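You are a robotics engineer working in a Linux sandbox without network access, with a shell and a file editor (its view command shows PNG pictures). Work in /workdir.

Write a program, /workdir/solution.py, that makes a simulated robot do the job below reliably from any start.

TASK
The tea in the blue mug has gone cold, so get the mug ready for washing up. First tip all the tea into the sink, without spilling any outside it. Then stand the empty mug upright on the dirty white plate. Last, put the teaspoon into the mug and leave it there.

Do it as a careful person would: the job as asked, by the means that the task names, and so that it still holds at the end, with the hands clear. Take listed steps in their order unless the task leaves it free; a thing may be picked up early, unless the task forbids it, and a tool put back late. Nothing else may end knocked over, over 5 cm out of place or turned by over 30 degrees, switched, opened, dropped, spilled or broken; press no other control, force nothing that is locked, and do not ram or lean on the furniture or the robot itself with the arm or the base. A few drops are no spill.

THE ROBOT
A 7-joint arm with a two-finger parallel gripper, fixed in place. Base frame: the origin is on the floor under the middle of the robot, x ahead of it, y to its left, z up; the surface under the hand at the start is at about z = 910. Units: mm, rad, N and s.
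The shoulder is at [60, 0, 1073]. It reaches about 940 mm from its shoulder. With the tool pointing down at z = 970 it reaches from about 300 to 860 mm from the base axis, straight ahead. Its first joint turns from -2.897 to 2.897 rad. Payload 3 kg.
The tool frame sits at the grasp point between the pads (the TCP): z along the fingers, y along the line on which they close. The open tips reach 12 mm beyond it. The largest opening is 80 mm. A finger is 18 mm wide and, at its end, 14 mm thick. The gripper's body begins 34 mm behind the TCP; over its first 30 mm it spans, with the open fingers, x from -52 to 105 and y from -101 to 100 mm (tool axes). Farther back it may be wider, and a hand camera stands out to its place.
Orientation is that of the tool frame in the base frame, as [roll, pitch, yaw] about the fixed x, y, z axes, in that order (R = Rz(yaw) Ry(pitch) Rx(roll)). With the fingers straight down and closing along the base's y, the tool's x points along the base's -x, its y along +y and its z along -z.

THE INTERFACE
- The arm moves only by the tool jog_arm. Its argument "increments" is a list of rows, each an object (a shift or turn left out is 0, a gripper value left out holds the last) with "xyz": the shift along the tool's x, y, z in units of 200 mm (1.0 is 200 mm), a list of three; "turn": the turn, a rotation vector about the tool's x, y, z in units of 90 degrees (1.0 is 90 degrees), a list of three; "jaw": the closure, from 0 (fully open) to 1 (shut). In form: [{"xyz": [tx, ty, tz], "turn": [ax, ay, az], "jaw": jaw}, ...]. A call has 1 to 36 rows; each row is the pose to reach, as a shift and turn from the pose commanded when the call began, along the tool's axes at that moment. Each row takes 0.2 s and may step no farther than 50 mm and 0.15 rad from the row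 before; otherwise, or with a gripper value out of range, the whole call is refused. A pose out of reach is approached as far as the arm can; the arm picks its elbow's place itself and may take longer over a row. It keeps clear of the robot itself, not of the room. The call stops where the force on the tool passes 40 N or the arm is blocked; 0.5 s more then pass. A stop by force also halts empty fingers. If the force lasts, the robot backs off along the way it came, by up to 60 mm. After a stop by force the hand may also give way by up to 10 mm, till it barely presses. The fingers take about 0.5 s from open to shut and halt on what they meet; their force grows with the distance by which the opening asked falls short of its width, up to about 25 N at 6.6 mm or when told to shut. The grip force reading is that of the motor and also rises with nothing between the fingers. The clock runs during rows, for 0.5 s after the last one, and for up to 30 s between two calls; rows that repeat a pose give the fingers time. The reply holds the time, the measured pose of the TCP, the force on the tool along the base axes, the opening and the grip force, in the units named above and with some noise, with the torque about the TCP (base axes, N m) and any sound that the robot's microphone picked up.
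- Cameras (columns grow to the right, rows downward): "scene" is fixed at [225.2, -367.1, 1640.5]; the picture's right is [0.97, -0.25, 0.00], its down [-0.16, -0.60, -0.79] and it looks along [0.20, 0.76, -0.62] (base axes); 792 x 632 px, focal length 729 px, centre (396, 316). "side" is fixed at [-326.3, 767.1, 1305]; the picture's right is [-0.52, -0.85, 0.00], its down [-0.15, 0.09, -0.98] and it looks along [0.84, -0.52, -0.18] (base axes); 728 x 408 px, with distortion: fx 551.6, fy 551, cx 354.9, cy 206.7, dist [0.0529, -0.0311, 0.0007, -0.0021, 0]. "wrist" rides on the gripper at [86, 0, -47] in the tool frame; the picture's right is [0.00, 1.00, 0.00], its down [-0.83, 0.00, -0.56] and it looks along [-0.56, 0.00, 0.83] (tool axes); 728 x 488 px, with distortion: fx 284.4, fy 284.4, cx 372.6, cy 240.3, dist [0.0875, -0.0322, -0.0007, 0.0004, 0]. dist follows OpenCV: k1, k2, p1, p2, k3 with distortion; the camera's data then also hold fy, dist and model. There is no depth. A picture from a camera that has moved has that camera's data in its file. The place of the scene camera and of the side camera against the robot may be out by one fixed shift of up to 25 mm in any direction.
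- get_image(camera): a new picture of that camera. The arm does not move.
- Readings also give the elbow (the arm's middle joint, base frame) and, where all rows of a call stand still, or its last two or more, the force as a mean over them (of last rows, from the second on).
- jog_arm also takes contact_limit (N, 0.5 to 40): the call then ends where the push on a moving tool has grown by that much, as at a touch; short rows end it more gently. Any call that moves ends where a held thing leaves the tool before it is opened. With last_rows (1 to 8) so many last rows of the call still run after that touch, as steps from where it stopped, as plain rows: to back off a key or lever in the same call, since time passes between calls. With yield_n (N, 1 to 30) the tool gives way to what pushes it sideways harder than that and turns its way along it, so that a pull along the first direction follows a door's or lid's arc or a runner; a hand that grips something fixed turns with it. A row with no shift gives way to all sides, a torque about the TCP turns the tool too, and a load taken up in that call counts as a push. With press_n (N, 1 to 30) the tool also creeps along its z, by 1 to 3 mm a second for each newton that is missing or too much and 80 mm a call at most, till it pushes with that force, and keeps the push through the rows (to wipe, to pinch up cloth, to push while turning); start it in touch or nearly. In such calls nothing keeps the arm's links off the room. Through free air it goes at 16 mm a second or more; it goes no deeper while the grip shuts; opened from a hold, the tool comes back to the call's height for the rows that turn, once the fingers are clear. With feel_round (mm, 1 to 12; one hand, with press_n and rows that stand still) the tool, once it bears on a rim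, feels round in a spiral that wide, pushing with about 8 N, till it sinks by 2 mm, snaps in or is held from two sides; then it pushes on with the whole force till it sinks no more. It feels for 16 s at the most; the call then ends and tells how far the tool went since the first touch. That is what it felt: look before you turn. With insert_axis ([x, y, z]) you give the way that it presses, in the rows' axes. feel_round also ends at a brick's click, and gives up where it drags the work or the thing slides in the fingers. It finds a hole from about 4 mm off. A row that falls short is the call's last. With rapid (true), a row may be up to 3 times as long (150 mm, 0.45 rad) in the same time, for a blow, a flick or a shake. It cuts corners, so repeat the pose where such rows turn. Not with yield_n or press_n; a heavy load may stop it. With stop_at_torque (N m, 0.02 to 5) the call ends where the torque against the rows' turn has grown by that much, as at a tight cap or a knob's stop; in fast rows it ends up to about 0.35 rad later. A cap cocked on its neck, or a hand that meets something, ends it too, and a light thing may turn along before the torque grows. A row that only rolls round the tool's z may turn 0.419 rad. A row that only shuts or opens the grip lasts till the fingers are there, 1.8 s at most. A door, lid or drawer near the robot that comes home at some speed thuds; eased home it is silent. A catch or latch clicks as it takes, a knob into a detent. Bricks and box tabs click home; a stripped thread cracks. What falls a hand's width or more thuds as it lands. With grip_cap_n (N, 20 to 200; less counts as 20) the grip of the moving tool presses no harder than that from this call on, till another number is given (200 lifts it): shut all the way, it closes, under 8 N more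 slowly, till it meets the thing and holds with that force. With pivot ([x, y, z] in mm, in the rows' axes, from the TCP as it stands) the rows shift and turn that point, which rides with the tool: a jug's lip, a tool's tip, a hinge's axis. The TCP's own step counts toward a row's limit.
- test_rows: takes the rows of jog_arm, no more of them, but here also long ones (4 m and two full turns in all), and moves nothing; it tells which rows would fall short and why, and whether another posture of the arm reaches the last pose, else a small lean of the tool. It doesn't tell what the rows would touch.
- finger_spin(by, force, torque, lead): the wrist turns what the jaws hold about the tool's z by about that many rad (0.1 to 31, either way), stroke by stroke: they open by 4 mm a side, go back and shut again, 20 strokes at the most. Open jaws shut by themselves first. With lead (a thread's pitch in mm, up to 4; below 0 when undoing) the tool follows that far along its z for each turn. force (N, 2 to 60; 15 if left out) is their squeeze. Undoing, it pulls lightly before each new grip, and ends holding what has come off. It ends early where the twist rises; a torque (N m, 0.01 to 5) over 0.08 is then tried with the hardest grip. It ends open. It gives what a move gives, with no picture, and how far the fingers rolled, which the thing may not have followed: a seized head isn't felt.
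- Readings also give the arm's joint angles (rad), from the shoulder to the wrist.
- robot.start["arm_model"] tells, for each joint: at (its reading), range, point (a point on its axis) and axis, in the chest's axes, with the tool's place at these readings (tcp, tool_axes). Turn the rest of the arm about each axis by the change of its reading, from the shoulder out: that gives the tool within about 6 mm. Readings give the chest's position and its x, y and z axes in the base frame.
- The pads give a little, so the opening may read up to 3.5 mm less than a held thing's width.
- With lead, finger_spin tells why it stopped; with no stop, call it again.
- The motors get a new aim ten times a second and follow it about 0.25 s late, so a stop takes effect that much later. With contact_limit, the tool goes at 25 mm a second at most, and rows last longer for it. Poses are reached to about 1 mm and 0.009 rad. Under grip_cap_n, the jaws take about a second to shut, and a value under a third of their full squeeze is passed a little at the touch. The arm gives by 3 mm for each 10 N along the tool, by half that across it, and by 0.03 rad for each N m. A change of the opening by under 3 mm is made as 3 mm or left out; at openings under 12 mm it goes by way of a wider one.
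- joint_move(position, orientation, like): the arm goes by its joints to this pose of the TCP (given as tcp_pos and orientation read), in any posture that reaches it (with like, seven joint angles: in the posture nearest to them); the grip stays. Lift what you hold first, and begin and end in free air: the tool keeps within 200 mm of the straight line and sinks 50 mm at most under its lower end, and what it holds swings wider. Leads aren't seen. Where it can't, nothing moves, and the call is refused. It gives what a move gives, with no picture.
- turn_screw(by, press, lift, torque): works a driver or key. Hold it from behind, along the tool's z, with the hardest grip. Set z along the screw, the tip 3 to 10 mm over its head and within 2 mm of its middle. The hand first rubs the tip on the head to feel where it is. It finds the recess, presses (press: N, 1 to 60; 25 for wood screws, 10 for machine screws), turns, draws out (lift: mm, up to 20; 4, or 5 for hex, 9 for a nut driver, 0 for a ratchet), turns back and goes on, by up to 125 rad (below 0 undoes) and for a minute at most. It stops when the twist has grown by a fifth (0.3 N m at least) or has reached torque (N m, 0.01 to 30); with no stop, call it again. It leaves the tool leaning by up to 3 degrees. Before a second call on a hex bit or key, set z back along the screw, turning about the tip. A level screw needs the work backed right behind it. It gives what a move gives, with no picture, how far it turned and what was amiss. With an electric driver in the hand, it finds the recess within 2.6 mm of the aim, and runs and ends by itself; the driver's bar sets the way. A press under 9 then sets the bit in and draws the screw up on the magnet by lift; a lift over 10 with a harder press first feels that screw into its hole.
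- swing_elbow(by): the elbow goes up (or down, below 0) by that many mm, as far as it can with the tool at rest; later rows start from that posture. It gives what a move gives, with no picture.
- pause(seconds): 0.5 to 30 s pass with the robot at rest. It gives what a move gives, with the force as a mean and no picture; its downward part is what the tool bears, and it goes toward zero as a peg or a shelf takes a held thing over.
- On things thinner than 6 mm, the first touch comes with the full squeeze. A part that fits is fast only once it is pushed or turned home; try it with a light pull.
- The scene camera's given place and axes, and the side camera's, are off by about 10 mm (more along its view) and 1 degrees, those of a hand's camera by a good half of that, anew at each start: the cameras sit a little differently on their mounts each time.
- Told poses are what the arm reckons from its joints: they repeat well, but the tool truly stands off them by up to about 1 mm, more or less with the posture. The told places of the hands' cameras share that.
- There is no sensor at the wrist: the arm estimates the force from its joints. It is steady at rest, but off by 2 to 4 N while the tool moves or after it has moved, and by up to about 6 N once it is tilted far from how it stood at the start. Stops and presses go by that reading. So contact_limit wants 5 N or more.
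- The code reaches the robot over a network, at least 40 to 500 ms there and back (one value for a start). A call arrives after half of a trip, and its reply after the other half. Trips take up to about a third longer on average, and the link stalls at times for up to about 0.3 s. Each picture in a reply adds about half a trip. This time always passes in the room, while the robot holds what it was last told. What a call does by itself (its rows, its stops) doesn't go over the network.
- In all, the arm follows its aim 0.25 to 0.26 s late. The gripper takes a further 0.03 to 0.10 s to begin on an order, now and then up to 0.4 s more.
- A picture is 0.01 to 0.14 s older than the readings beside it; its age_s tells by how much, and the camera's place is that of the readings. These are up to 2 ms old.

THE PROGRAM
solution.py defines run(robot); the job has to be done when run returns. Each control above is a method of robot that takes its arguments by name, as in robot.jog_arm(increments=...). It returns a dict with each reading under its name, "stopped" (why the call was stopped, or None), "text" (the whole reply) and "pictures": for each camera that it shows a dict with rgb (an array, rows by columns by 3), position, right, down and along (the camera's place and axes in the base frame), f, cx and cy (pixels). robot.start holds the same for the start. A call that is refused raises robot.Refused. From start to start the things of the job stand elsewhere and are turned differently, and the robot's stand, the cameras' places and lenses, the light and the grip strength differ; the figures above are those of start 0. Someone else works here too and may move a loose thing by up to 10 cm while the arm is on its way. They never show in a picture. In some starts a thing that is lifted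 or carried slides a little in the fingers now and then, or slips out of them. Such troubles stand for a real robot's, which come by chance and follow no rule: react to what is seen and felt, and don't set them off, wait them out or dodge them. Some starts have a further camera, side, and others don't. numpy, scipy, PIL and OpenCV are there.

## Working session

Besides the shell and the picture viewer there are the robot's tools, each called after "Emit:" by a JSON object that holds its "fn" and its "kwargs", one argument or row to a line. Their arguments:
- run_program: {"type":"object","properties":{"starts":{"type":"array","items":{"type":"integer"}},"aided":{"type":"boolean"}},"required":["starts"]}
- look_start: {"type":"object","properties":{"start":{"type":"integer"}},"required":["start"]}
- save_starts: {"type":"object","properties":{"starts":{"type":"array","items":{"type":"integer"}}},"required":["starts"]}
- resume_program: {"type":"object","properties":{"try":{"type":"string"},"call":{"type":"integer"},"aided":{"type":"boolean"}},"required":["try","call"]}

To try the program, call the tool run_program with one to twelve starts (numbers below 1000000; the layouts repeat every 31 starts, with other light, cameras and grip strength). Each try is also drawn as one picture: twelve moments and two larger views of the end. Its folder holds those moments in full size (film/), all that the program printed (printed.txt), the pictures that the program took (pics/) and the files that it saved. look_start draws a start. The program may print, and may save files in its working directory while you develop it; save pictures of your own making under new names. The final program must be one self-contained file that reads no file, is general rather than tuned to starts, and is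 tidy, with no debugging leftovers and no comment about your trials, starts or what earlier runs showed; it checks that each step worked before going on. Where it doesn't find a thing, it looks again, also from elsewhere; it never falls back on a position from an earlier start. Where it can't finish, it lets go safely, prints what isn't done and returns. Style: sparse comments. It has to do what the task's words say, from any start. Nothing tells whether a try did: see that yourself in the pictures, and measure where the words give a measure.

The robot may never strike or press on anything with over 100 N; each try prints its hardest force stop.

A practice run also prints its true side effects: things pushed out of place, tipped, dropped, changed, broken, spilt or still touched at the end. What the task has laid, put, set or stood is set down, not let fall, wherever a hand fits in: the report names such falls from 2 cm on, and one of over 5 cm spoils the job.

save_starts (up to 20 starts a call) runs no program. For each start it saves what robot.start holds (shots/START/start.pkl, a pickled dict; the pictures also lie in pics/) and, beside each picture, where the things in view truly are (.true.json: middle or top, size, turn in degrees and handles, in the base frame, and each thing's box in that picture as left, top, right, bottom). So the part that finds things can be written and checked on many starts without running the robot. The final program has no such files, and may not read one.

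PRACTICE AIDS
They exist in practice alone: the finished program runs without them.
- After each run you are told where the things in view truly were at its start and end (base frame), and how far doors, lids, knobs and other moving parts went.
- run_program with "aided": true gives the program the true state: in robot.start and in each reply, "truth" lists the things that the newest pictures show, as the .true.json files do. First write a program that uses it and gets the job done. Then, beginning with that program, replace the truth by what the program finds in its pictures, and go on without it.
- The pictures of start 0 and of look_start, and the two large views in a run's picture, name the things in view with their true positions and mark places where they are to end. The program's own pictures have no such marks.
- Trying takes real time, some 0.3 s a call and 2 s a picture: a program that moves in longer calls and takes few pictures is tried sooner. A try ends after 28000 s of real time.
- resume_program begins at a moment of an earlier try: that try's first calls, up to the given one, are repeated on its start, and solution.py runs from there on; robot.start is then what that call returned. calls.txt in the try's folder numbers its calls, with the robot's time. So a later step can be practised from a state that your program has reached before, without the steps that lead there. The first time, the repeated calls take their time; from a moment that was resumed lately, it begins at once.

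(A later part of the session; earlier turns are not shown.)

```bash
cd /workdir && cat src/e_sink.py src/f_mug.py src/g_flat.py src/g_more_clutter.py
```

```text
# ---------------------------------------------------------------- finding the sink

def kitchen_lines(spacing):
    """Points on the edges of sink and counter: x, y, the axis across the edge and a weight."""
    lines = [(-500, SIDE_WALL, FRONT_EDGE, 1, 1.0), (FLANGE[2], SIDE_WALL, BACK_WALL, 1, 0.4),
             (FRONT_EDGE, BACK_WALL, SIDE_WALL, 0, 0.4)]
    for (x0, y0, x1, y1), corner in ((FLANGE, 20), (BASIN, 45)):
        lines += [(x0 + corner, x1 - corner, y, 1, 1.0) for y in (y0, y1)]
        lines += [(y0 + corner, y1 - corner, x, 0, 1.0) for x in (x0, x1)]
    return np.array([(t, at, axis, weight) if axis else (at, t, axis, weight)
                     for start, end, at, axis, weight in lines for t in np.arange(start, end, spacing)])


def counter_edges(view, points, cell):
    """Edge strength (0 to 1) and direction of a picture laid onto the counter."""
    light, seen = view.sample(view.light, points)
    seen = ndimage.binary_erosion(seen & (np.linalg.norm(points - view.origin, axis=-1) < 1700), iterations=3)
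    gradient = slope(light, 1.0) / cell
    size = np.linalg.norm(gradient, axis=-1)
    return np.minimum(size / 0.012, 1) * seen, np.arctan2(gradient[..., 1], gradient[..., 0])


def guess_room(views):
    """Search all places and turns of the kitchen; each view may be off by a few cells."""
    cell, reach = 8.0, 1400
    ticks = np.arange(-reach, reach, cell / 2)
    edges = [counter_edges(view, grid(ticks, ticks, [COUNTER + 2])[:, :, 0], cell / 2) for view in views]
    size = len(ticks) // 2
    shrink = lambda image: cv2.resize(image.astype(np.float32), (size, size), interpolation=cv2.INTER_AREA)
    bins = np.arange(0, 180, 3) * DEG
    spectra = []
    for strength, direction in edges:
        maps = np.array([shrink(strength * np.exp(12 * (np.cos(2 * (direction - b)) - 1))) for b in bins])
        maps -= 1.5 * maps.mean(0)
        spectra.append(np.fft.rfft2(ndimage.gaussian_filter(maps, (0, 0.8, 0.8)), s=(512, 512)).astype(np.complex64))
    lines, best = kitchen_lines(cell), (-math.inf, None)
    near = np.linalg.norm(grid(ticks[::2], ticks[::2]), axis=-1) < 1000
    for k in range(2 * len(bins)):
        yaw = k * 3 * DEG
        cells = np.round(lines[:, :2] @ turned([0, 0, yaw])[:2, :2].T / cell).astype(int) % 512
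        stencils = np.zeros((2, 512, 512), np.float32)
        np.add.at(stencils, (lines[:, 2].astype(int), *cells.T), lines[:, 3])
        stencils = np.fft.rfft2(stencils).conj()
        total = 0
        for view, spectrum in zip(views, spectra):
            match = np.fft.irfft2(spectrum[k % 60] * stencils[0] + spectrum[(k + 30) % 60] * stencils[1])[:size, :size]
            total = total + 0.2 * match + cv2.dilate(match, np.ones((7, 7) if view.tool is None else (2, 2)))
        total = np.where(near, total, -math.inf)
        i, j = np.unravel_index(total.argmax(), total.shape)
        if total[i, j] > best[0]:
            best = total[i, j], Room(ticks[2 * i] + cell / 4, ticks[2 * j] + cell / 4, yaw)
    return best[1]


def fit_room(views, room, reach=40):
    """Refine the kitchen's place; also gives the share of the sink's outline that shows as an edge."""
    cell, corner = 2.0, np.array([-600, -420])
    points = room.world(grid(np.arange(-600, 1000, cell), np.arange(-420, 400, cell), [2])[:, :, 0])
    maps = np.zeros((2,) + points.shape[:2], np.float32)
    for view in views:
        strength, direction = counter_edges(view, points, cell)
        maps += [strength * np.cos(direction) ** 8, strength * np.sin(direction) ** 8]
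    maps = ndimage.gaussian_filter(maps / len(views), (0, 1.5, 1.5))
    lines = kitchen_lines(10)

    def found(x, y, yaw):
        cells = (lines[:, :2] @ turned([0, 0, yaw])[:2, :2].T + np.stack([x, y], -1)[..., None, :] - corner) / cell
        i, j = np.moveaxis(np.clip(np.round(cells).astype(int), 0, np.array(maps.shape[1:]) - 1), -1, 0)
        return maps[lines[:, 2].astype(int), i, j]

    x, y = np.moveaxis(grid(*[np.arange(-reach, reach + 1, cell)] * 2), -1, 0)
    yaws = np.arange(-1, 1.01, 0.08) * reach * 0.1 * DEG
    scores = np.array([found(x, y, yaw) @ lines[:, 3] for yaw in yaws])
    k, i, j = np.unravel_index(scores.argmax(), scores.shape)
    sink = (np.abs(lines[:, 0]) <= FLANGE[2]) & (lines[:, 1] > FRONT_EDGE) & (lines[:, 1] < BACK_WALL)
    support = np.mean(found(x[i, j], y[i, j], yaws[k])[sink] > 0.2 / len(views))
    return Room(*room.world([x[i, j], y[i, j], 0])[:2], room.yaw + yaws[k]), support


# ---------------------------------------------------------------- fitting outlines

def edge_steps(view, points, tangents, reach, blue):
    """Search across each edge of an outline: blue must end toward its right, any other contrast may go either way."""
    pixels = view.project(points)
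    along = view.project(points + tangents) - pixels
    normals = along[:, ::-1] * [-1, 1] / (np.linalg.norm(along, axis=1, keepdims=True) + 1e-9)
    lines = pixels[:, None] + np.arange(-reach - 1, reach + 1.1, 0.5)[:, None] * normals[:, None]
    values = view.pick(view.blue if blue else view.light, lines)
    steps = values[:, :-4] - values[:, 4:]
    return lines[:, 2:-2], normals, steps / 0.05 if blue else np.abs(steps) / 0.08, view.visible(lines[:, [0, -1]]).all(1)


def edge_support(views, outline, params, blue, reach=2, least=20):
    """Share of the outline in sight that shows as an edge."""
    found = []
    for view in views:
        _, _, steps, seen = edge_steps(view, *outline(params, view)[:2], reach, blue)
        found.append(np.clip(steps.max(1), 0, 1)[seen & outline(params, view)[2]])
    found = np.concatenate(found)
    return found.sum() / max(len(found), least)


def fit_outline(views, outline, start, spread, reaches, blue):
    """outline(params, view) gives edge points, their tangents and which of them face the camera."""
    params = start = np.array(start, float)
    for reach in reaches:
        targets = []
        for view in views:
            points, tangents, facing = outline(params, view)
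            lines, normals, steps, seen = edge_steps(view, points, tangents, reach, blue)
            rows = np.arange(len(steps))
            best = (steps * (1 - 0.5 * np.linspace(-1, 1, steps.shape[1]) ** 2)).argmax(1)
            targets.append((lines[rows, best], normals, np.clip(steps[rows, best] - 0.2, 0, 1) * (seen & facing)))

        def misfit(p):
            parts = [(p - start) / spread]
            for view, (pixels, normals, weights) in zip(views, targets):
                points = outline(p, view)[0]
                off = ((view.project(points) - pixels) * normals).sum(1)
                parts.append(0.5 * weights * off / (1 + (off / (0.4 * reach)) ** 2) ** 0.4)
            return np.concatenate(parts)

        params = least_squares(misfit, params, x_scale=spread, max_nfev=6, diff_step=None).x
    return params


# ---------------------------------------------------------------- finding the mug

def mug_outline(mug, eye):
    sight = eye - mug.foot
    height = sight @ mug.axis
    near = unit(sight - height * mug.axis)
    side = np.cross(mug.axis, near)
    distance = max(sight @ near, 1.0)
    limit = math.acos(min(MUG_RADIUS / distance, 1))

    def ring(angles, radius, level, sign):
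        out = np.outer(np.cos(angles), near) + np.outer(np.sin(angles), side)
        return mug.foot + radius * out + np.outer(level * np.ones(len(angles)), mug.axis), sign * np.cross(mug.axis, out)

    round_, levels = np.arange(-175, 180, 10) * DEG, np.linspace(12, 88, 12)
    from_above = height - MUG_HEIGHT > 0.4 * distance
    parts = [(*ring(round_, MUG_RADIUS - 0.9, MUG_HEIGHT - 0.5, -1), from_above | (np.abs(round_) < limit)),
             (*ring(round_, MUG_RADIUS + 0.8, MUG_HEIGHT - 1, 1), from_above & (np.abs(round_) > limit + 0.2)),
             (*ring(np.linspace(-0.85, 0.85, 16) * limit, MUG_RADIUS - 1.5, 3, 1), np.full(16, limit > 0.5))]
    for sign in (-1, 1):
        points = ring(np.full(12, sign * limit), MUG_RADIUS - 0.4, levels, 1)[0]
        parts.append((points, np.tile(sign * mug.axis, (12, 1)), np.full(12, limit > 0.5)))
    return [np.concatenate(part) for part in zip(*parts)]


def search_mug(views, places):
    """The place where an upright blue wall shows best, with no blue round it or in its opening."""
    wall = grid(np.linspace(-55, 55, 5) * DEG, [MUG_RADIUS], [15, 40, 65, 85]).reshape(-1, 3)
    other = np.vstack([grid([-85 * DEG, 85 * DEG], [52], [20, 50, 80]).reshape(-1, 3),
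                       grid([-0.6, 0, 0.6], [56], [0]).reshape(-1, 3), grid([0, 2, 4], [15], [MUG_HEIGHT]).reshape(-1, 3)])
    total, weight = np.zeros(len(places)), np.zeros(len(places))
    for view in views:
        sight = view.origin - places
        toward = np.arctan2(sight[:, 1], sight[:, 0])[:, None]
        means = []
        for angle, radius, level in (wall.T, other.T):
            offsets = np.stack([radius * np.cos(toward + angle), radius * np.sin(toward + angle), level + 0 * toward], -1)
            blue, seen = view.sample(view.blue, places[:, None] + offsets)
            means += [(np.clip(blue / 0.2, 0, 1) * seen).sum(1) / np.maximum(seen.sum(1), 1), seen.mean(1)]
        share = means[1] * np.clip(np.hypot(*sight[:, :2].T) / 40 - 1, 0, 1)
        total, weight = total + share * (means[0] - means[2]), weight + share
    scores = total / (weight + 0.25)
    return places[scores.argmax()], scores.max()


def standing_mug(views, foot):
    """Fit an upright mug at the level of foot: its foot and its support."""
    outline = lambda params, view: mug_outline(Mug(at_height(params, foot[2]), UP, None), view.origin)
    params = fit_outline(views, outline, foot[:2], [30, 30], (14, 9, 5, 3, 3), True)
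    return at_height(params, foot[2]), edge_support(views, outline, params, True)


def fit_mount(views, foot, mounts):
    """Fit the mug together with the wrist camera's mounting, from these first guesses: foot, mount and support."""
    def outline(params, view):
        return mug_outline(Mug(at_height(params, foot[2]), UP, None), view.remount(params[2:]).origin)

    fits = [fit_outline(views, outline, [*foot[:2], *mount], [30, 30, 6, 6, 7, 0.6, 0.6, 0.6], (14, 9, 5, 3, 3), True)
            for mount in mounts]
    supports = [edge_support(views, outline, params, True) for params in fits]
    best = fits[np.argmax(supports)]
    return at_height(best, foot[2]), best[2:], max(supports)


def find_ear(views, foot):
    """The side of the mug where blue shows beyond its body, or failing that, the side that no view shows."""
    angles = np.arange(0, 360, 4) * DEG
    points = np.array([ear_points(Mug(foot, UP, heading(a))) for a in angles])
    total = np.zeros(len(angles))
    for view in views:
        blue, seen = view.sample(view.blue, points)
        sight = points - view.origin
        beyond = view.origin + sight[:, :, None] * np.linspace(0.4, 2.0, 60)[:, None]
        body = cylinder_distance(beyond.reshape(-1, 3), foot, UP, MUG_RADIUS, MUG_HEIGHT).reshape(beyond.shape[:3]).min(2) < 3
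        total += ((np.clip(blue / 0.2, 0, 1) - 0.35) * (seen & ~body)).sum(1)
    return heading(angles[ndimage.gaussian_filter1d(total, 1.5, mode="wrap").argmax()])


# ---------------------------------------------------------------- finding plate and spoon

class Floorplan:
    """Pictures laid onto a level over the counter, in cells of 2 mm along the kitchen's axes."""

    def __init__(self, views, room, height, contrast, near=None, reach=230):
        low, high = np.array([BASIN[2] - 30, FRONT_EDGE - 30]), np.array([SIDE_WALL, BACK_WALL])
        if near is not None:
            middle = np.clip(room.local(near)[:2], low, high)
            low, high = np.maximum(low, middle - reach), np.minimum(high, middle + reach)
        points = room.world(grid(*[a + np.arange(2 * int((b - a) / 2)) for a, b in zip(low, high)], [height])[:, :, 0])
        halve = lambda image: (image[::2, ::2] + image[1::2, ::2] + image[::2, 1::2] + image[1::2, 1::2]) / 4
        total, count = 0, 0
        for view in views:
            pixels = view.project(points)
            light = view.pick(view.light, pixels)
            gradient = slope(light, 0.8) @ [1, 1j]
            size = np.abs(gradient) + 1e-9
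            sharp = np.clip(size / contrast - 0.3, 0, 1)
            odd = np.abs(light - (cv2.medianBlur((light * 45).astype(np.uint8), 61) + 0.5) / 45)
            maps = (sharp * (gradient / size) ** 2, 0.6 * sharp + 0.4 * np.clip(odd / 0.2 - 0.25, 0, 1),
                    view.pick(view.blue, pixels) > 0.15, view.pick(view.red, pixels) > 0.12)
            weight = ndimage.binary_erosion(view.visible(pixels), iterations=3) \
                * np.minimum(350 / np.linalg.norm(points - view.origin, axis=-1), 1) ** 4
            total, count = total + np.array([halve(weight * m) for m in maps]), count + halve(weight)
        total /= np.maximum(count, 0.01)
        self.places, self.seen = halve(points) - UP * height, count > 0.01
        # edges: strength times exp(2i * direction); busy: sharp, or unlike what lies round it.
        self.edges, (self.busy, self.blue, self.red) = total[0], total[1:].real

    @staticmethod
    def correlate(image, offsets, weights=1.0):
        """For each cell, the weighted mean of the image at these offsets (mm) from it."""
        cells = np.round(offsets[:, :2] / 2).astype(int)
        half = np.abs(cells).max(0) + 2
        stencil = np.zeros(2 * half + 1, np.float32)
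        np.add.at(stencil, tuple((cells + half).T), weights / len(offsets))
        return cv2.filter2D(image.astype(np.float32), -1, cv2.GaussianBlur(stencil, (0, 0), 0.6), borderType=cv2.BORDER_CONSTANT)

    def match(self, points, tangents):
        across = -(tangents[:, 0] + 1j * tangents[:, 1]) ** 2
        return self.correlate(self.edges.real, points, across.real) + self.correlate(self.edges.imag, points, across.imag)

    @staticmethod
    def peaks(scores, count, apart):
        cells = np.argwhere((scores == ndimage.maximum_filter(scores, apart)) & (scores > 0.05))
        return [tuple(cell) for cell in cells[np.argsort(-scores[tuple(cells.T)])[:count]]]


def plate_outline(centre):
    angles = np.arange(0, 360, 3) * DEG
    out = np.c_[np.cos(angles), np.sin(angles), 0 * angles]
    return centre + PLATE_RADIUS * out + UP * (PLATE_HEIGHT - 1), np.cross(UP, out), np.ones(len(out), bool)


def fit_plate(views, centre):
    outline = lambda params, view: plate_outline(at_height(params, COUNTER))
    params = fit_outline(views, outline, centre[:2], [10, 10], (6, 4, 3), False)
    return at_height(params, COUNTER), edge_support(views, outline, params, False, least=45)


def find_plate(views, room, near=None):
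    """The plate's middle and how well its rim shows. It is a plain ring; a red smear counts for it."""
    plan = Floorplan(views, room, PLATE_HEIGHT - 1, 0.015, near)
    rim, tangents, _ = plate_outline(np.zeros(3))
    scores = plan.match(rim, tangents) - 0.25 * plan.correlate(np.abs(plan.edges), 0.7 * rim)
    scores = scores * (1 + 0.3 * ndimage.maximum_filter(plan.red, 25)) * room.on_counter(plan.places, 50)
    fits = [(*fit_plate(views, plan.places[cell]), scores[cell]) for cell in plan.peaks(scores, 3, 15)]
    return max(fits, key=lambda fit: fit[1] + fit[2], default=(None, 0))[:2]


def spoon_outline(end, axis, face=UP, margin=0.0):
    """Both sides of a spoon whose hollow looks toward face; the first half of the points is the handle's."""
    along = np.r_[np.linspace(2, 90, 20), 117.5 - 22.5 * np.cos(np.linspace(0.15, 3.0, 20))]
    side = np.cross(face, axis)

    def edge(at):
        half, level = (np.interp(at, SPOON_SHAPE[:, 0], SPOON_SHAPE[:, k]) for k in (1, 2))
        middle = end + np.outer(at, axis) + np.outer(level, face)
        return np.stack([middle + np.outer(sign * (half + margin), side) for sign in (-1, 1)], 1).reshape(-1, 3)

    tangents = edge(along + 1) - edge(along - 1)
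    return edge(along), tangents / np.linalg.norm(tangents, axis=1, keepdims=True), np.ones(80, bool)


def find_spoons(views, room, near=None):
    """Places where a spoon may lie, the likeliest first, each with its score."""
    plan = Floorplan(views, room, 8, 0.08, near)
    x, y = np.moveaxis(room.local(plan.places)[..., :2], -1, 0)
    telling = plan.seen & room.on_counter(plan.places, 6) & (np.abs(np.maximum(x - FLANGE[2], FLANGE[1] - y) + 2) > 8)
    telling &= ~ndimage.binary_dilation(ndimage.binary_opening(np.maximum(plan.blue, plan.red) > 0.5, iterations=3), iterations=2)
    busy, plan.edges = (plan.busy - 0.3) * telling, plan.edges * telling

    def contrast(*parts):
        offsets = np.vstack([points for points, _ in parts])
        return plan.correlate(busy, offsets, np.concatenate([[w * len(offsets) / len(p)] * len(p) for p, w in parts]))

    yaws, scores = np.arange(0, 360, 3) * DEG, []
    for yaw in yaws:
        axis = heading(yaw)
        edge, inner, core, outer = (spoon_outline(-70 * axis, axis, margin=m) for m in (0, -2, -8, 10))
        handle = contrast((inner[0][:40], 1), (outer[0][:38], -0.8), (np.outer([-90, -84, -79], axis), -0.2))
        bowl = contrast((np.vstack([inner[0][48:72], core[0][48:72]]), 0.7), (outer[0][42:], -0.5), (np.outer([79, 84, 90], axis), -0.2))
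        bowl += plan.match(edge[0][40:], edge[1][40:])
        scores.append(np.sqrt(np.maximum(handle, 0)) * np.maximum(bowl, 0))
    scores = np.array(scores) * room.on_counter(plan.places)
    found = []
    for cell in plan.peaks(scores.max(0), 4, 31):
        axis = heading(room.yaw + yaws[scores[:, cell[0], cell[1]].argmax()])
        found.append((Spoon(plan.places[cell] - 70 * axis, axis), scores[:, cell[0], cell[1]].max()))
    return found


# ---------------------------------------------------------------- finding what else stands about

def depth_points(view, others):
    """Points on the sharp detail of a picture, from pictures taken a little to its side with the same turn."""
    rays = np.pad((grid(*map(np.arange, view.open.shape))[..., ::-1] - view.centre) / view.focal, ((0, 0), (0, 0), (0, 1)), constant_values=1)
    rays = rays @ view.axes

    def straightened(other):
        pixels = other.project(other.origin + 100 * rays)
        image = np.stack([other.pick(m, pixels) for m in (other.light, 2 * other.red, other.blue)], -1)
        return image - cv2.GaussianBlur(image, (0, 0), 3), other.visible(pixels).astype(np.float32)

    window = lambda image: cv2.blur(image, (7, 7))
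    (image, seen), pairs = straightened(view), [straightened(other) for other in others]
    detail = window(np.abs(image).sum(2))
    cells = np.nonzero((detail > 0.02) & (np.abs(image).sum(2) > detail) & (window(seen) > 0.99))
    nearness = np.arange(1 / 1100, 1 / 140, 6e-5)
    costs = np.zeros((len(nearness), len(cells[0])), np.float32)
    for other, (second, second_seen) in zip(others, pairs):
        baseline = view.axes[:2] @ (other.origin - view.origin) * view.focal
        for k, shift in enumerate(np.outer(nearness, baseline)):
            moved = lambda picture: cv2.warpAffine(picture, np.c_[np.eye(2), shift], seen.shape[::-1])
            cost = window(cv2.absdiff(image, moved(second)) @ np.ones(3, np.float32))[cells] / detail[cells]
            costs[k] += np.where(moved(second_seen)[cells] > 0.99, np.minimum(cost, 1), 0.7)
    best, columns = np.clip(costs.argmin(0), 1, len(nearness) - 2), np.arange(costs.shape[1])
    before, least, after = (costs[best + k, columns] for k in (-1, 0, 1))
    rival = np.where(np.abs(np.arange(len(nearness))[:, None] - best) > 3, costs, 9).min(0)
    depth = 1 / (nearness[best] + 3e-5 * np.clip((before - after) / (before + after - 2 * least + 1e-6), -1, 1))
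    return (view.origin + rays[cells] * depth[:, None])[(least < 1.25) & (rival - least > 0.2)]


def raised_points(view, others, room):
    """The points that stand out from the counter; blue ones count from lower down."""
    points = depth_points(view, others)
    points = points[room.on_counter(points, 12)]
    blue = view.sample(view.blue, points)[0] > 0.2
    flat = np.abs(points[:, 2] - COUNTER) < 14
    points[:, 2] -= np.percentile(points[flat, 2], 35) - COUNTER if flat.sum() > 100 else 0
    return points[points[:, 2] > COUNTER + np.where(blue, 5, 19)]


def find_clutter(points, room):
    """Groups the raised points that the room doesn't explain into things, each filled down to the counter."""
    points = points[room.distance(points, ("counter", "clutter")) > 15]
    points = points[cKDTree(points).query_ball_point(points, 8, return_length=True) > 14]
    corner = room.origin[:2] - 1500
    tops = np.zeros((600, 600))
    np.maximum.at(tops, tuple(np.clip(np.round((points[:, :2] - corner) / 5).astype(int), 0, 599).T), points[:, 2])
    labels, count = ndimage.label(ndimage.binary_dilation(tops > 0))
    groups = [np.argwhere((labels == k + 1) & (tops > 0)) for k in range(count)]
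    return [np.array([(*(corner + 5 * cell), z) for cell in cells for z in np.arange(tops[tuple(cell)], COUNTER, -8)])
            for cells in groups if len(cells) >= 20]
```

```bash
cd /workdir && cat src/h_held.py && sed -n 1,330p src/i_job.py
```

```text
# ---------------------------------------------------------------- things in the hand, and checks

def in_room(thing, pose):
    """A mug or spoon given in the tool's frame, in the robot's frame."""
    return type(thing)(pose[0] + pose[1] @ thing[0], *(pose[1] @ v for v in thing[1:]))


def in_tool(thing, pose):
    return type(thing)(pose[1].T @ (thing[0] - pose[0]), *(pose[1].T @ v for v in thing[1:]))


def held_mug(view, gripped):
    """The mug in the tool's frame, allowing for a slide and a swivel since it was gripped, and its support."""
    def posed(params):
        slide, shift, swivel, sag = params
        turn = turned([sag * DEG, swivel * DEG, 0])
        return Mug(turn @ (gripped.foot + [shift, 0, slide]), turn @ gripped.axis, turn @ gripped.ear)

    def outline(params, view):
        mug = in_room(posed(params), view.tool)
        points, tangents, facing = mug_outline(mug, view.origin)
        ear = ear_points(mug) - view.origin
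        sight = points - view.origin
        beside = np.linalg.norm(np.cross(sight[:, None], ear), axis=2) / np.linalg.norm(sight, axis=1)[:, None]
        return points, tangents, facing & (beside.min(1) > 11)

    def blue_over_rim(params):
        mug = in_room(posed(params), view.tool)
        points = mug_outline(mug, view.origin)[0][13:23] + 2.5 * mug.axis
        blue, seen = view.sample(view.blue, points)
        return seen.any() and np.median(blue[seen]) > 0.07

    fits = []
    for slides in np.arange(-4, 44, 2).reshape(4, -1):
        start = max(((slide, 0, swivel, 0) for slide in slides for swivel in range(-24, 25, 3)),
                    key=lambda params: edge_support([view], outline, params, True, reach=6) - 0.003 * abs(params[2]))
        params = fit_outline([view], outline, start, [3, 1.5, 2, 1.5], (12, 7, 4, 3), True)
        fits.append((params, edge_support([view], outline, params, True, reach=3)))
    params, support = max(fits, key=lambda fit: fit[1] - 0.003 * abs(fit[0][0]) - 0.005 * abs(fit[0][2]))
    while params[0] > 0 and blue_over_rim(params):
        params[0] -= 1
    return posed(params), support


def outline_matcher(view, sigma):
    """Scores outlines against the picture's sharp edges."""
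    gradient = slope(view.light, 0.7) @ [1j, 1]
    size = np.abs(gradient) + 1e-9
    edges = np.clip(size / 0.04 - 0.25, 0, 1) * (gradient / size) ** 2
    maps = [cv2.GaussianBlur(part.astype(np.float32), (0, 0), sigma) for part in (edges.real, edges.imag)]

    def score(points, tangents):
        pixels = view.project(points)
        along = (view.project(points + tangents) - pixels) @ [1, 1j]
        along = along / (np.abs(along) + 1e-9)
        match = -((view.pick(maps[0], pixels) + 1j * view.pick(maps[1], pixels)) * along.conj() ** 2).real
        seen = view.visible(pixels)
        return (match * seen).sum(-1) / np.maximum(seen.sum(-1), 0.6 * seen.shape[-1])

    return score


def held_spoon(view, gripped, along):
    """The spoon in the tool's frame, allowing for a slide, a droop and a roll since it was gripped, and its score."""
    score, (tcp, axes) = outline_matcher(view, 2.0), view.tool
    on_edge = view.opening < 3.5
    forward = np.array([1.0, 0, 0])
    points, tangents, _ = spoon_outline(-along * forward, forward)
    points[:, 2] -= np.interp(along, SPOON_SHAPE[:, 0], SPOON_SHAPE[:, 2])
    if on_edge:
        points[41::2, 2] -= 0.62 * np.abs(points[41::2, 1])
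        points[:, 1] = 0
        tangents = np.gradient(points.reshape(-1, 2, 3), axis=0).reshape(-1, 3)
        tangents /= np.linalg.norm(tangents, axis=1, keepdims=True)
    pivot = gripped.end + along * gripped.axis
    frame = np.array([gripped.axis, [0, -1, 0], np.cross(gripped.axis, [0, -1, 0])]).T
    slides = np.arange(-12, 31, 2)
    best = (-math.inf,)
    for roll, droop, yaw in itertools.product((90, -90) if on_edge else (0,), range(-16, 71, 2), np.arange(-5, 5.1, 1)):
        turn = frame @ turned([0, droop * DEG, 0]) @ turned([0, 0, yaw * DEG]) @ turned([roll * DEG, 0, 0]) \
            @ turned([0, 10 * DEG * on_edge, 0])
        shapes = pivot + (points + slides[:, None, None] * forward) @ turn.T
        sides = [score(tcp + shapes[:, k::2] @ axes.T, tangents[k::2] @ turn.T @ axes.T) for k in (40, 41)]
        scores = np.sqrt(np.prod(np.maximum(sides, 0), axis=0))
        likely = scores * (0.7 + 0.3 * np.exp(-(droop / 8) ** 2 - (slides / 8) ** 2))
        k = likely.argmax()
        if likely[k] > best[0]:
            best = likely[k], scores[k], shapes[k, :2].mean(0), shapes[k, -2:].mean(0)
    return Spoon(best[2], unit(best[3] - best[2])), best[1]


def rim_match(view, mug):
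    """How well the mug's rim shows within a few mm of its place, or None if too little of it is in sight."""
    out = np.array([heading(a) for a in np.arange(0, 360, 4) * DEG])
    rim = mug.foot + UP * MUG_HEIGHT + (MUG_RADIUS - 2) * out
    seen = view.visible(view.project(rim))
    if seen.sum() < 25:
        return None
    shifts = grid(np.arange(-5, 5.1, 0.5), np.arange(-5, 5.1, 0.5), [0]).reshape(-1, 1, 3)
    return outline_matcher(view, 1.5)(rim[seen] + shifts, np.cross(UP, out[seen])).max()


def shows_tea(view, mug):
    """Whether the mug's floor looks redder than its inner wall."""
    ring = np.array([heading(a) for a in np.arange(0, 360, 10) * DEG])
    floor = mug.foot + UP * MUG_FLOOR + np.vstack([8 * ring, 18 * ring])
    wall = mug.foot + UP * (MUG_HEIGHT - 12) + (MUG_RADIUS - MUG_WALL) * ring
    warm = [np.percentile(view.sample(view.red, points)[0], 75) for points in (floor, wall)]
    return warm[0] - warm[1] > 0.08


def leaning_spoon(view, mug):
    """The likeliest spoon in the mug, and its score: half for a handle over the rim, half for a bowl on the floor."""
    angle, skew, rise, half = grid(np.arange(0, 360, 2) * DEG, np.arange(-30, 31, 5) * DEG, np.radians([56, 64, 72]),
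                                   [1.1, 2.4, 3.7]).reshape(-1, 4).T
    level = lambda angles: np.c_[np.cos(angles), np.sin(angles), 0 * angles]
    rim = mug.foot + UP * MUG_HEIGHT + (MUG_RADIUS - MUG_WALL - 1) * level(angle)
    out = level(angle + skew) * np.cos(rise)[:, None] + np.outer(np.sin(rise), UP)
    across = np.cross(out, rim - view.origin)
    size = np.linalg.norm(across, axis=1)
    line = rim[:, None] + np.linspace(-30, 30, 21)[:, None] * out[:, None]
    score = outline_matcher(view, 1.2)
    scores = np.minimum(*(score(line + sign * (across * (half / size)[:, None])[:, None], out[:, None]) for sign in (-1, 1)))
    scores *= size / np.linalg.norm(rim - view.origin, axis=1) > math.sin(28 * DEG)
    best = scores.argmax()
    floor = mug.foot + UP * MUG_FLOOR + np.vstack([radius * level(np.arange(0, 2 * math.pi, 0.5 / radius)) for radius in range(1, 25)])
    sharpness = view.sample(np.linalg.norm(slope(view.light, 0.8), axis=-1), floor)[0]
    bowl = np.clip((np.percentile(sharpness, 90) - 2 * np.percentile(sharpness, 40)) / 0.12, 0, 0.5)
    return Spoon(rim[best] + 40 * out[best], -out[best]), min(scores[best], 0.5) + bowl


# ---------------------------------------------------------------- the job

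# Where the hand stops to look round: place in the kitchen, the way it looks and its pitch.
LOOKOUTS = [(170, -220, 300, 115, 0), (170, -90, 250, 20, 0), (380, -210, 290, 100, -5), (570, -240, 270, 65, -10)]
# Where the lip is kept over the basin, and the way that the tea runs.
POURS = [(100, -90, 205), (100, -110, 190), (70, -110, 190), (100, -70, 220), (90, -90, 175)]
CAMERA = np.array([86.0, 0.0, -47.0])
GRIP_DEPTH, MUG_OPENING, CARRY_HEIGHT, FULL_TILT, SPOON_LEAN = 29.0, 36.0, 25.0, 105 * DEG, 20 * DEG
TRIES = 30

# A pose to go to, poses to follow in straight lines from there, and what the caller wants to know of it.
Option = namedtuple("Option", "cost poses detail", defaults=[None])
Sighting = namedtuple("Sighting", "spoon score")
SpoonGrip = namedtuple("SpoonGrip", "along pitch opening")


def mug_hulls(mug):
    ring = np.array([mug.ear * math.cos(a) + np.cross(mug.axis, mug.ear) * math.sin(a) for a in np.arange(16) * math.pi / 8])
    body = np.vstack([mug.foot + (MUG_RADIUS + 2) * ring + level * mug.axis for level in np.linspace(0, MUG_HEIGHT, 5)])
    return [body, (ear_points(mug)[:, None] + 9 * ring).reshape(-1, 3)]


def spoon_point(spoon, along):
    return spoon.end + along * spoon.axis


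def spoon_hulls(spoon):
    corners = np.vstack([np.eye(3), -np.eye(3)])
    return [np.vstack([spoon_point(spoon, along) + radius * corners for along in ends]) for radius, ends in ((6, (0, 100)), (16, (108, 128)))]


def spoon_line(spoon):
    return spoon_point(spoon, np.linspace(0, SPOON_LENGTH, 8)[:, None]) + 8 * UP


def spoon_pose(spoon, grip):
    """The tool's pose for this grip on a lying spoon, with the fingertips on what it lies on."""
    pitch = grip.pitch * DEG
    return (spoon_point(spoon, grip.along) + UP * (12 * math.cos(pitch) + 9 * math.sin(pitch)),
            pointing_down(bearing(spoon.axis), pitch))


class Job:
    def __init__(self, robot):
        self.robot, self.arm = robot, Arm(robot)
        self.random = np.random.default_rng(0)
        self.mount = np.zeros(6)
        self.snags = self.pours = 0
        self.mug_views, self.missed = [], []
        self.held = self.gripped = self.first_seen = self.along = None
        self.surveyed = self.emptied = self.on_plate = self.spoon_in = self.mug_doubted = False

    @property
    def room(self):
        return self.arm.room

    def work(self):
        if self.room is None:
            self.find_kitchen()
        if not self.surveyed:
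            self.survey()
        if self.room.mug is None or self.room.plate is None:
            self.search()
        if not self.on_plate:
            self.take_mug()
            if not self.emptied:
                self.pour()
            self.stand_mug()
        self.inspect()
        if not self.spoon_in:
            self.take_spoon()
            self.put_in_spoon()
            self.inspect()
        if not self.spoon_in:
            raise Failure("the spoon doesn't show in the mug")
        self.withdraw(self.room.axes @ [0, -60, 80])

    def undone(self):
        steps = [(self.emptied, "the tea is not poured out"), (self.on_plate, "the mug is not on the plate"),
                 (self.spoon_in, "the spoon is not in the mug")]
        return [words for done, words in steps if not done] or ["the hand is not drawn back"]

    # ---- moving

    def drive(self, legs, **options):
        if not self.arm.move(legs, **options):
            self.check_hold()
            raise Failure(self.arm.reply["stopped"] or "the arm fell short")

    def choose(self, options, what, **shape):
        """The cheapest option that the arm can follow, and the way to it. Snags shuffle the order."""
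        shuffle, least, best = 0.3 * min(self.snags, 6), math.inf, None
        options = [option._replace(cost=option.cost + shuffle * self.random.random()) for option in options]
        for option in sorted(options, key=lambda option: option.cost)[:14]:
            if option.cost >= least:
                break
            rest = plan = self.arm.route(option.poses[0])
            for pose in option.poses[1:]:
                rest = self.arm.direct(rest, pose, **shape)
            if rest and (rest is plan or rest.clearance > min(2, plan.clearance - 1)):
                cost = option.cost + max(rest.strain - strain(self.arm.joints) - 0.3, 0)
                if cost < least:
                    least, best = cost, (option, plan)
        if best is None:
            raise NoWay(what)
        return best

    def go(self, pose):
        self.drive(self.choose([Option(0, [pose])], "a lookout")[1].legs)

    def touch_down(self, depth):
        """Lower the hand till it meets something; how far it went, or None if it met nothing."""
        top = self.arm.tcp[2]
        self.arm.shift(-depth * UP, step=3, contact_limit=6)
        return top - self.arm.tcp[2] if self.arm.reply["stopped"] else None

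    def withdraw(self, by):
        """Move straight away, as far as there is room."""
        arm, touch = self.arm, ("counter", "mug", "plate", "spoon")
        least = min(arm.clearance([arm.pose], touch) - 2, 4)
        for share in (1, 0.7, 0.4, 0.2):
            plan = arm.direct(arm.here(), shifted(arm.pose, share * by), touch=touch)
            if plan and plan.clearance > least:
                return self.drive(plan.legs, step=18)

    def rise_to(self, height):
        if self.arm.tcp[2] < COUNTER + height - 5:
            self.withdraw(UP * (COUNTER + height - self.arm.tcp[2]))

    def hold(self, thing):
        self.held = thing
        self.arm.load = np.empty((0, 4)) if thing is None else (mug_balls if isinstance(thing, Mug) else spoon_balls)(thing)

    def holding(self):
        return self.held is not None and self.arm.width > (2.5 if isinstance(self.held, Mug) else 0.6)

    def check_hold(self):
        if self.held and not self.holding():
            raise Slip(f"the {type(self.held).__name__.lower()} left the fingers")

    # ---- looking

    def look(self):
        picture = self.robot.get_image(camera="wrist")["pictures"]["wrist"]
        return View(picture, self.arm.pose, self.arm.width).remount(self.mount)

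    def lookout(self, x, y, z, look, pitch):
        return self.room.world([x, y, z]), pointing_down(self.room.yaw + (look + 180) * DEG, pitch * DEG)

    def look_down_on(self, target, heights):
        options = []
        for (k, height), pitch, yaw in itertools.product(enumerate(heights), (25, 5), np.arange(0, 360, 30) * DEG):
            axes = pointing_down(yaw, pitch * DEG)
            pose = target + UP * height + (45 - pitch) * heading(yaw) - axes @ CAMERA, axes
            if self.arm.clearance([pose]) > 12:
                options.append(Option(self.arm.effort(pose) + 0.6 * k + 0.5 * (pitch < 25), [pose]))
        self.drive(self.choose(options, "a view from above")[1].legs)
        return self.look()

    def overview(self):
        """Fresh pictures of the counter, each time from somewhat other places."""
        views = []
        for lookout in LOOKOUTS[1:]:
            plan = self.arm.route(self.lookout(*(lookout + self.random.uniform(-1, 1, 5) * [60, 30, 20, 30, 5])))
            if plan:
                self.drive(plan.legs)
                views.append(self.look())
        if not views:
            raise NoWay("a lookout")
        return views

    def unblocked(self, views):
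        """The views without the tall things that hide the counter."""
        things = [thing for thing in self.room.clutter if thing[:, 2].max() > COUNTER + 65]
        mug = in_room(self.held, self.arm.pose) if isinstance(self.held, Mug) else self.room.mug
        return [view.without(things + (mug_hulls(mug) if mug else [])) for view in views]

    def find_kitchen(self):
        """Guess the kitchen's place from the pictures so far, and confirm it in one that is aimed at the sink."""
        arm, pictures = self.arm, self.robot.start["pictures"]
        views = [View(pictures["scene"]), View(pictures["wrist"], arm.pose, arm.width)]
        arm.grip(0)
        for looks in (((0, 0), (0, 100), (120, 0), (240, 0)), ((0, 0), (30, 100))):
            guess = guess_room(views)
            for turn, nearer in looks:
                tcp = arm.tcp + np.clip(gap(arm.tcp, guess.origin) - 400, 0, nearer) * unit(at_height(guess.origin - arm.tcp, 0))
                pitch = np.clip(35 * DEG - math.atan2(gap(tcp, guess.origin), tcp[2] - COUNTER), -25 * DEG, 0)
                arm.room = guess
                plan = arm.route((tcp, pointing_down(bearing(tcp - guess.origin) + turn * DEG, pitch * (turn < 90))))
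                arm.room = None
                if plan:
                    self.drive(plan.legs)
                views.append(self.look())
                room, support = fit_room(views[-1:], guess, 60)
                if support > 0.38:
                    arm.room = room
                    return
        raise Failure("the sink is not found")

    def survey(self):
        """Find the things and what else stands about; the mug also serves to true up the camera."""
        arm, views, triples = self.arm, [], []
        for k, lookout in enumerate(LOOKOUTS):
            self.go(self.lookout(*lookout))
            views.append(self.look())
            if k >= 2:
                middle = arm.pose
                for axis in views[-1].axes[:2]:
                    self.go(shifted(middle, 45 * axis))
                    views.append(self.look())
                triples.append(views[-3:])
        foot, score = search_mug(views, self.counter_places(8))
        mounts = np.pad([[0, 0, 0], [6, 6, 6], [6, -6, -6], [-6, 6, -6], [-6, -6, 6]], ((0, 0), (0, 3)))
        foot, mount, support = fit_mount(views, foot, mounts)
        if score > 0.3 and support > 0.5:
            self.mount = mount
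        for view in views:
            view.remount(self.mount)
        room, support = fit_room(views[:2], self.room, 30)
        if support < 0.35:
            arm.room = None
            raise Failure("the sink is not where it seemed to be")
        arm.room = room
        self.spot_mug(views)
        points = np.vstack([raised_points(view, others, room) for view, *others in triples])
        room.set_clutter(find_clutter(points[points[:, 2] > COUNTER + 45], room))
        self.spot_plate(views)
        if room.mug is None or room.plate is None:
            room.set_clutter([])
            raise Failure("mug or plate is not found")
        room.set_clutter(find_clutter(points, room))
        room.spoon = self.sight_spoon(views[:3] + views[5:6], 0.3)[0].spoon
        self.surveyed = True

    def search(self):
        views = self.overview()
        self.room.mug = self.room.plate = None
        self.spot_mug(views)
        self.spot_plate(views)
        if self.room.mug is None or self.room.plate is None:
            raise Failure("no upright mug is found" if self.room.mug is None else "the plate is not found")

    def counter_places(self, spacing):
        places = self.room.world(grid(np.arange(BASIN[2], SIDE_WALL, spacing), np.arange(FRONT_EDGE, BACK_WALL, spacing), [0]))
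        return places[self.room.on_counter(places, 10)]

    def spot_mug(self, views):
        """Note where the mug stands now; True if that is where it stood."""
        room, before, places = self.room, self.room.mug, self.counter_places(8)
        if before:
            places = places[np.linalg.norm(places - before.foot, axis=1) < 170]
        foot, score = search_mug(views, places)
        fits = []
        for guess in [foot] * int(score > 0.3) + ([before.foot] if before else []):
            raised = room.plate is not None and gap(guess, room.plate) < 65
            fits.append(standing_mug(views, at_height(guess, COUNTER + PLATE_FLOOR * raised)))
        foot, support = max(fits, key=lambda fit: fit[1], default=(None, 0))
        stayed = support > 0.45 and before is not None and gap(foot, before.foot) < 8
        self.mug_views = (self.mug_views if stayed else []) + views
        room.mug = Mug(foot, UP, find_ear(self.mug_views, foot)) if support > 0.45 else None
        return stayed and angle_between(room.mug.ear, before.ear) < 20 * DEG

    def spot_plate(self, views):
        """Note where the plate lies now, if it shows; True if it does."""
        centre, support = find_plate(self.unblocked(views), self.room, self.room.plate)
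        if support > 0.55:
            self.room.plate = centre
        return support > 0.55

    def sight_spoon(self, views, least, near=None):
        """Where the spoon may lie, the likeliest first and None last."""
        found = []
        for spoon, score in find_spoons(self.unblocked(views), self.room, near):
            among_shadows = gap(spoon_point(spoon, 117), self.room.plate) < PLATE_RADIUS + 15
            found.append(Sighting(spoon, score - 0.08 * among_shadows - 0.12 * sum(gap(spoon.end, end) < 20 for end in self.missed)))
        return sorted((one for one in found if one.score > least), key=lambda one: -one.score) + [Sighting(None, 0)]

    def inspect(self):
        """Look into the mug: it has to stand on the plate and be empty. Also notes whether the spoon is in it."""
        room = self.room
        view = self.look_down_on(room.mug.foot, (255, 230, 205))
        self.spot_mug([view])
        self.on_plate = False
        if room.mug is None:
            raise Failure("the mug is not where it was left")
        if not self.spot_plate([view]):
            room.plate = None
            raise Failure("the plate doesn't show round the mug")
        if gap(room.mug.foot, room.plate) > 30:
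            raise Failure("the mug stands off the middle of the plate")
        self.on_plate = True
        spoon, score = leaning_spoon(view, room.mug)
        self.spoon_in = self.along is not None and score > 0.6
        if self.spoon_in:
            room.spoon = spoon
        elif shows_tea(view, room.mug) and self.pours < 2:
            self.emptied = self.on_plate = False
            raise Failure("there is still tea in the mug")

    # ---- the mug

    def mug_grips(self, mug):
        """Grips on the wall, from above, that keep the ear out of the way of fingers, camera and tea."""
        options = []
        for yaw in np.arange(0, 360, 10) * DEG:
            axes = pointing_down(yaw)
            ear = bearing(axes.T @ mug.ear) / DEG % 360
            pose = mug.foot + (MUG_RADIUS - MUG_WALL / 2) * axes[:, 1] + UP * (MUG_HEIGHT - GRIP_DEPTH), axes
            self.room.mug = None
            room_left = self.arm.clearance([pose, shifted(pose, 60 * UP)])
            self.room.mug = mug
            if room_left > 6 and not (40 < ear < 140 or 190 < ear < 285):
                cost = self.arm.effort(pose) + 0.2 * abs(wrap(self.arm.wrist_roll(pose)) - 1.0) + max(16 - room_left, 0) / 5
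                cost += 1.5 * (ear > 325 or ear < 40) + 0.4 * (ear > 190) + 0.3 * (ear < 150 or 180 < ear < 295)
                options.append(Option(cost, [shifted(pose, 62 * UP)], pose))
        return options

    def take_mug(self):
        arm, room = self.arm, self.room
        arm.grip(MUG_OPENING)
        for _ in range(5):
            option, _ = self.choose(self.mug_grips(room.mug), "the mug")
            planned = room.mug
            for rise in (119, 62):
                plan = arm.route(shifted(option.detail, UP * rise + room.mug.foot - planned.foot))
                if plan:
                    self.drive(plan.legs)
                stayed = self.spot_mug([self.look()]) and plan
```

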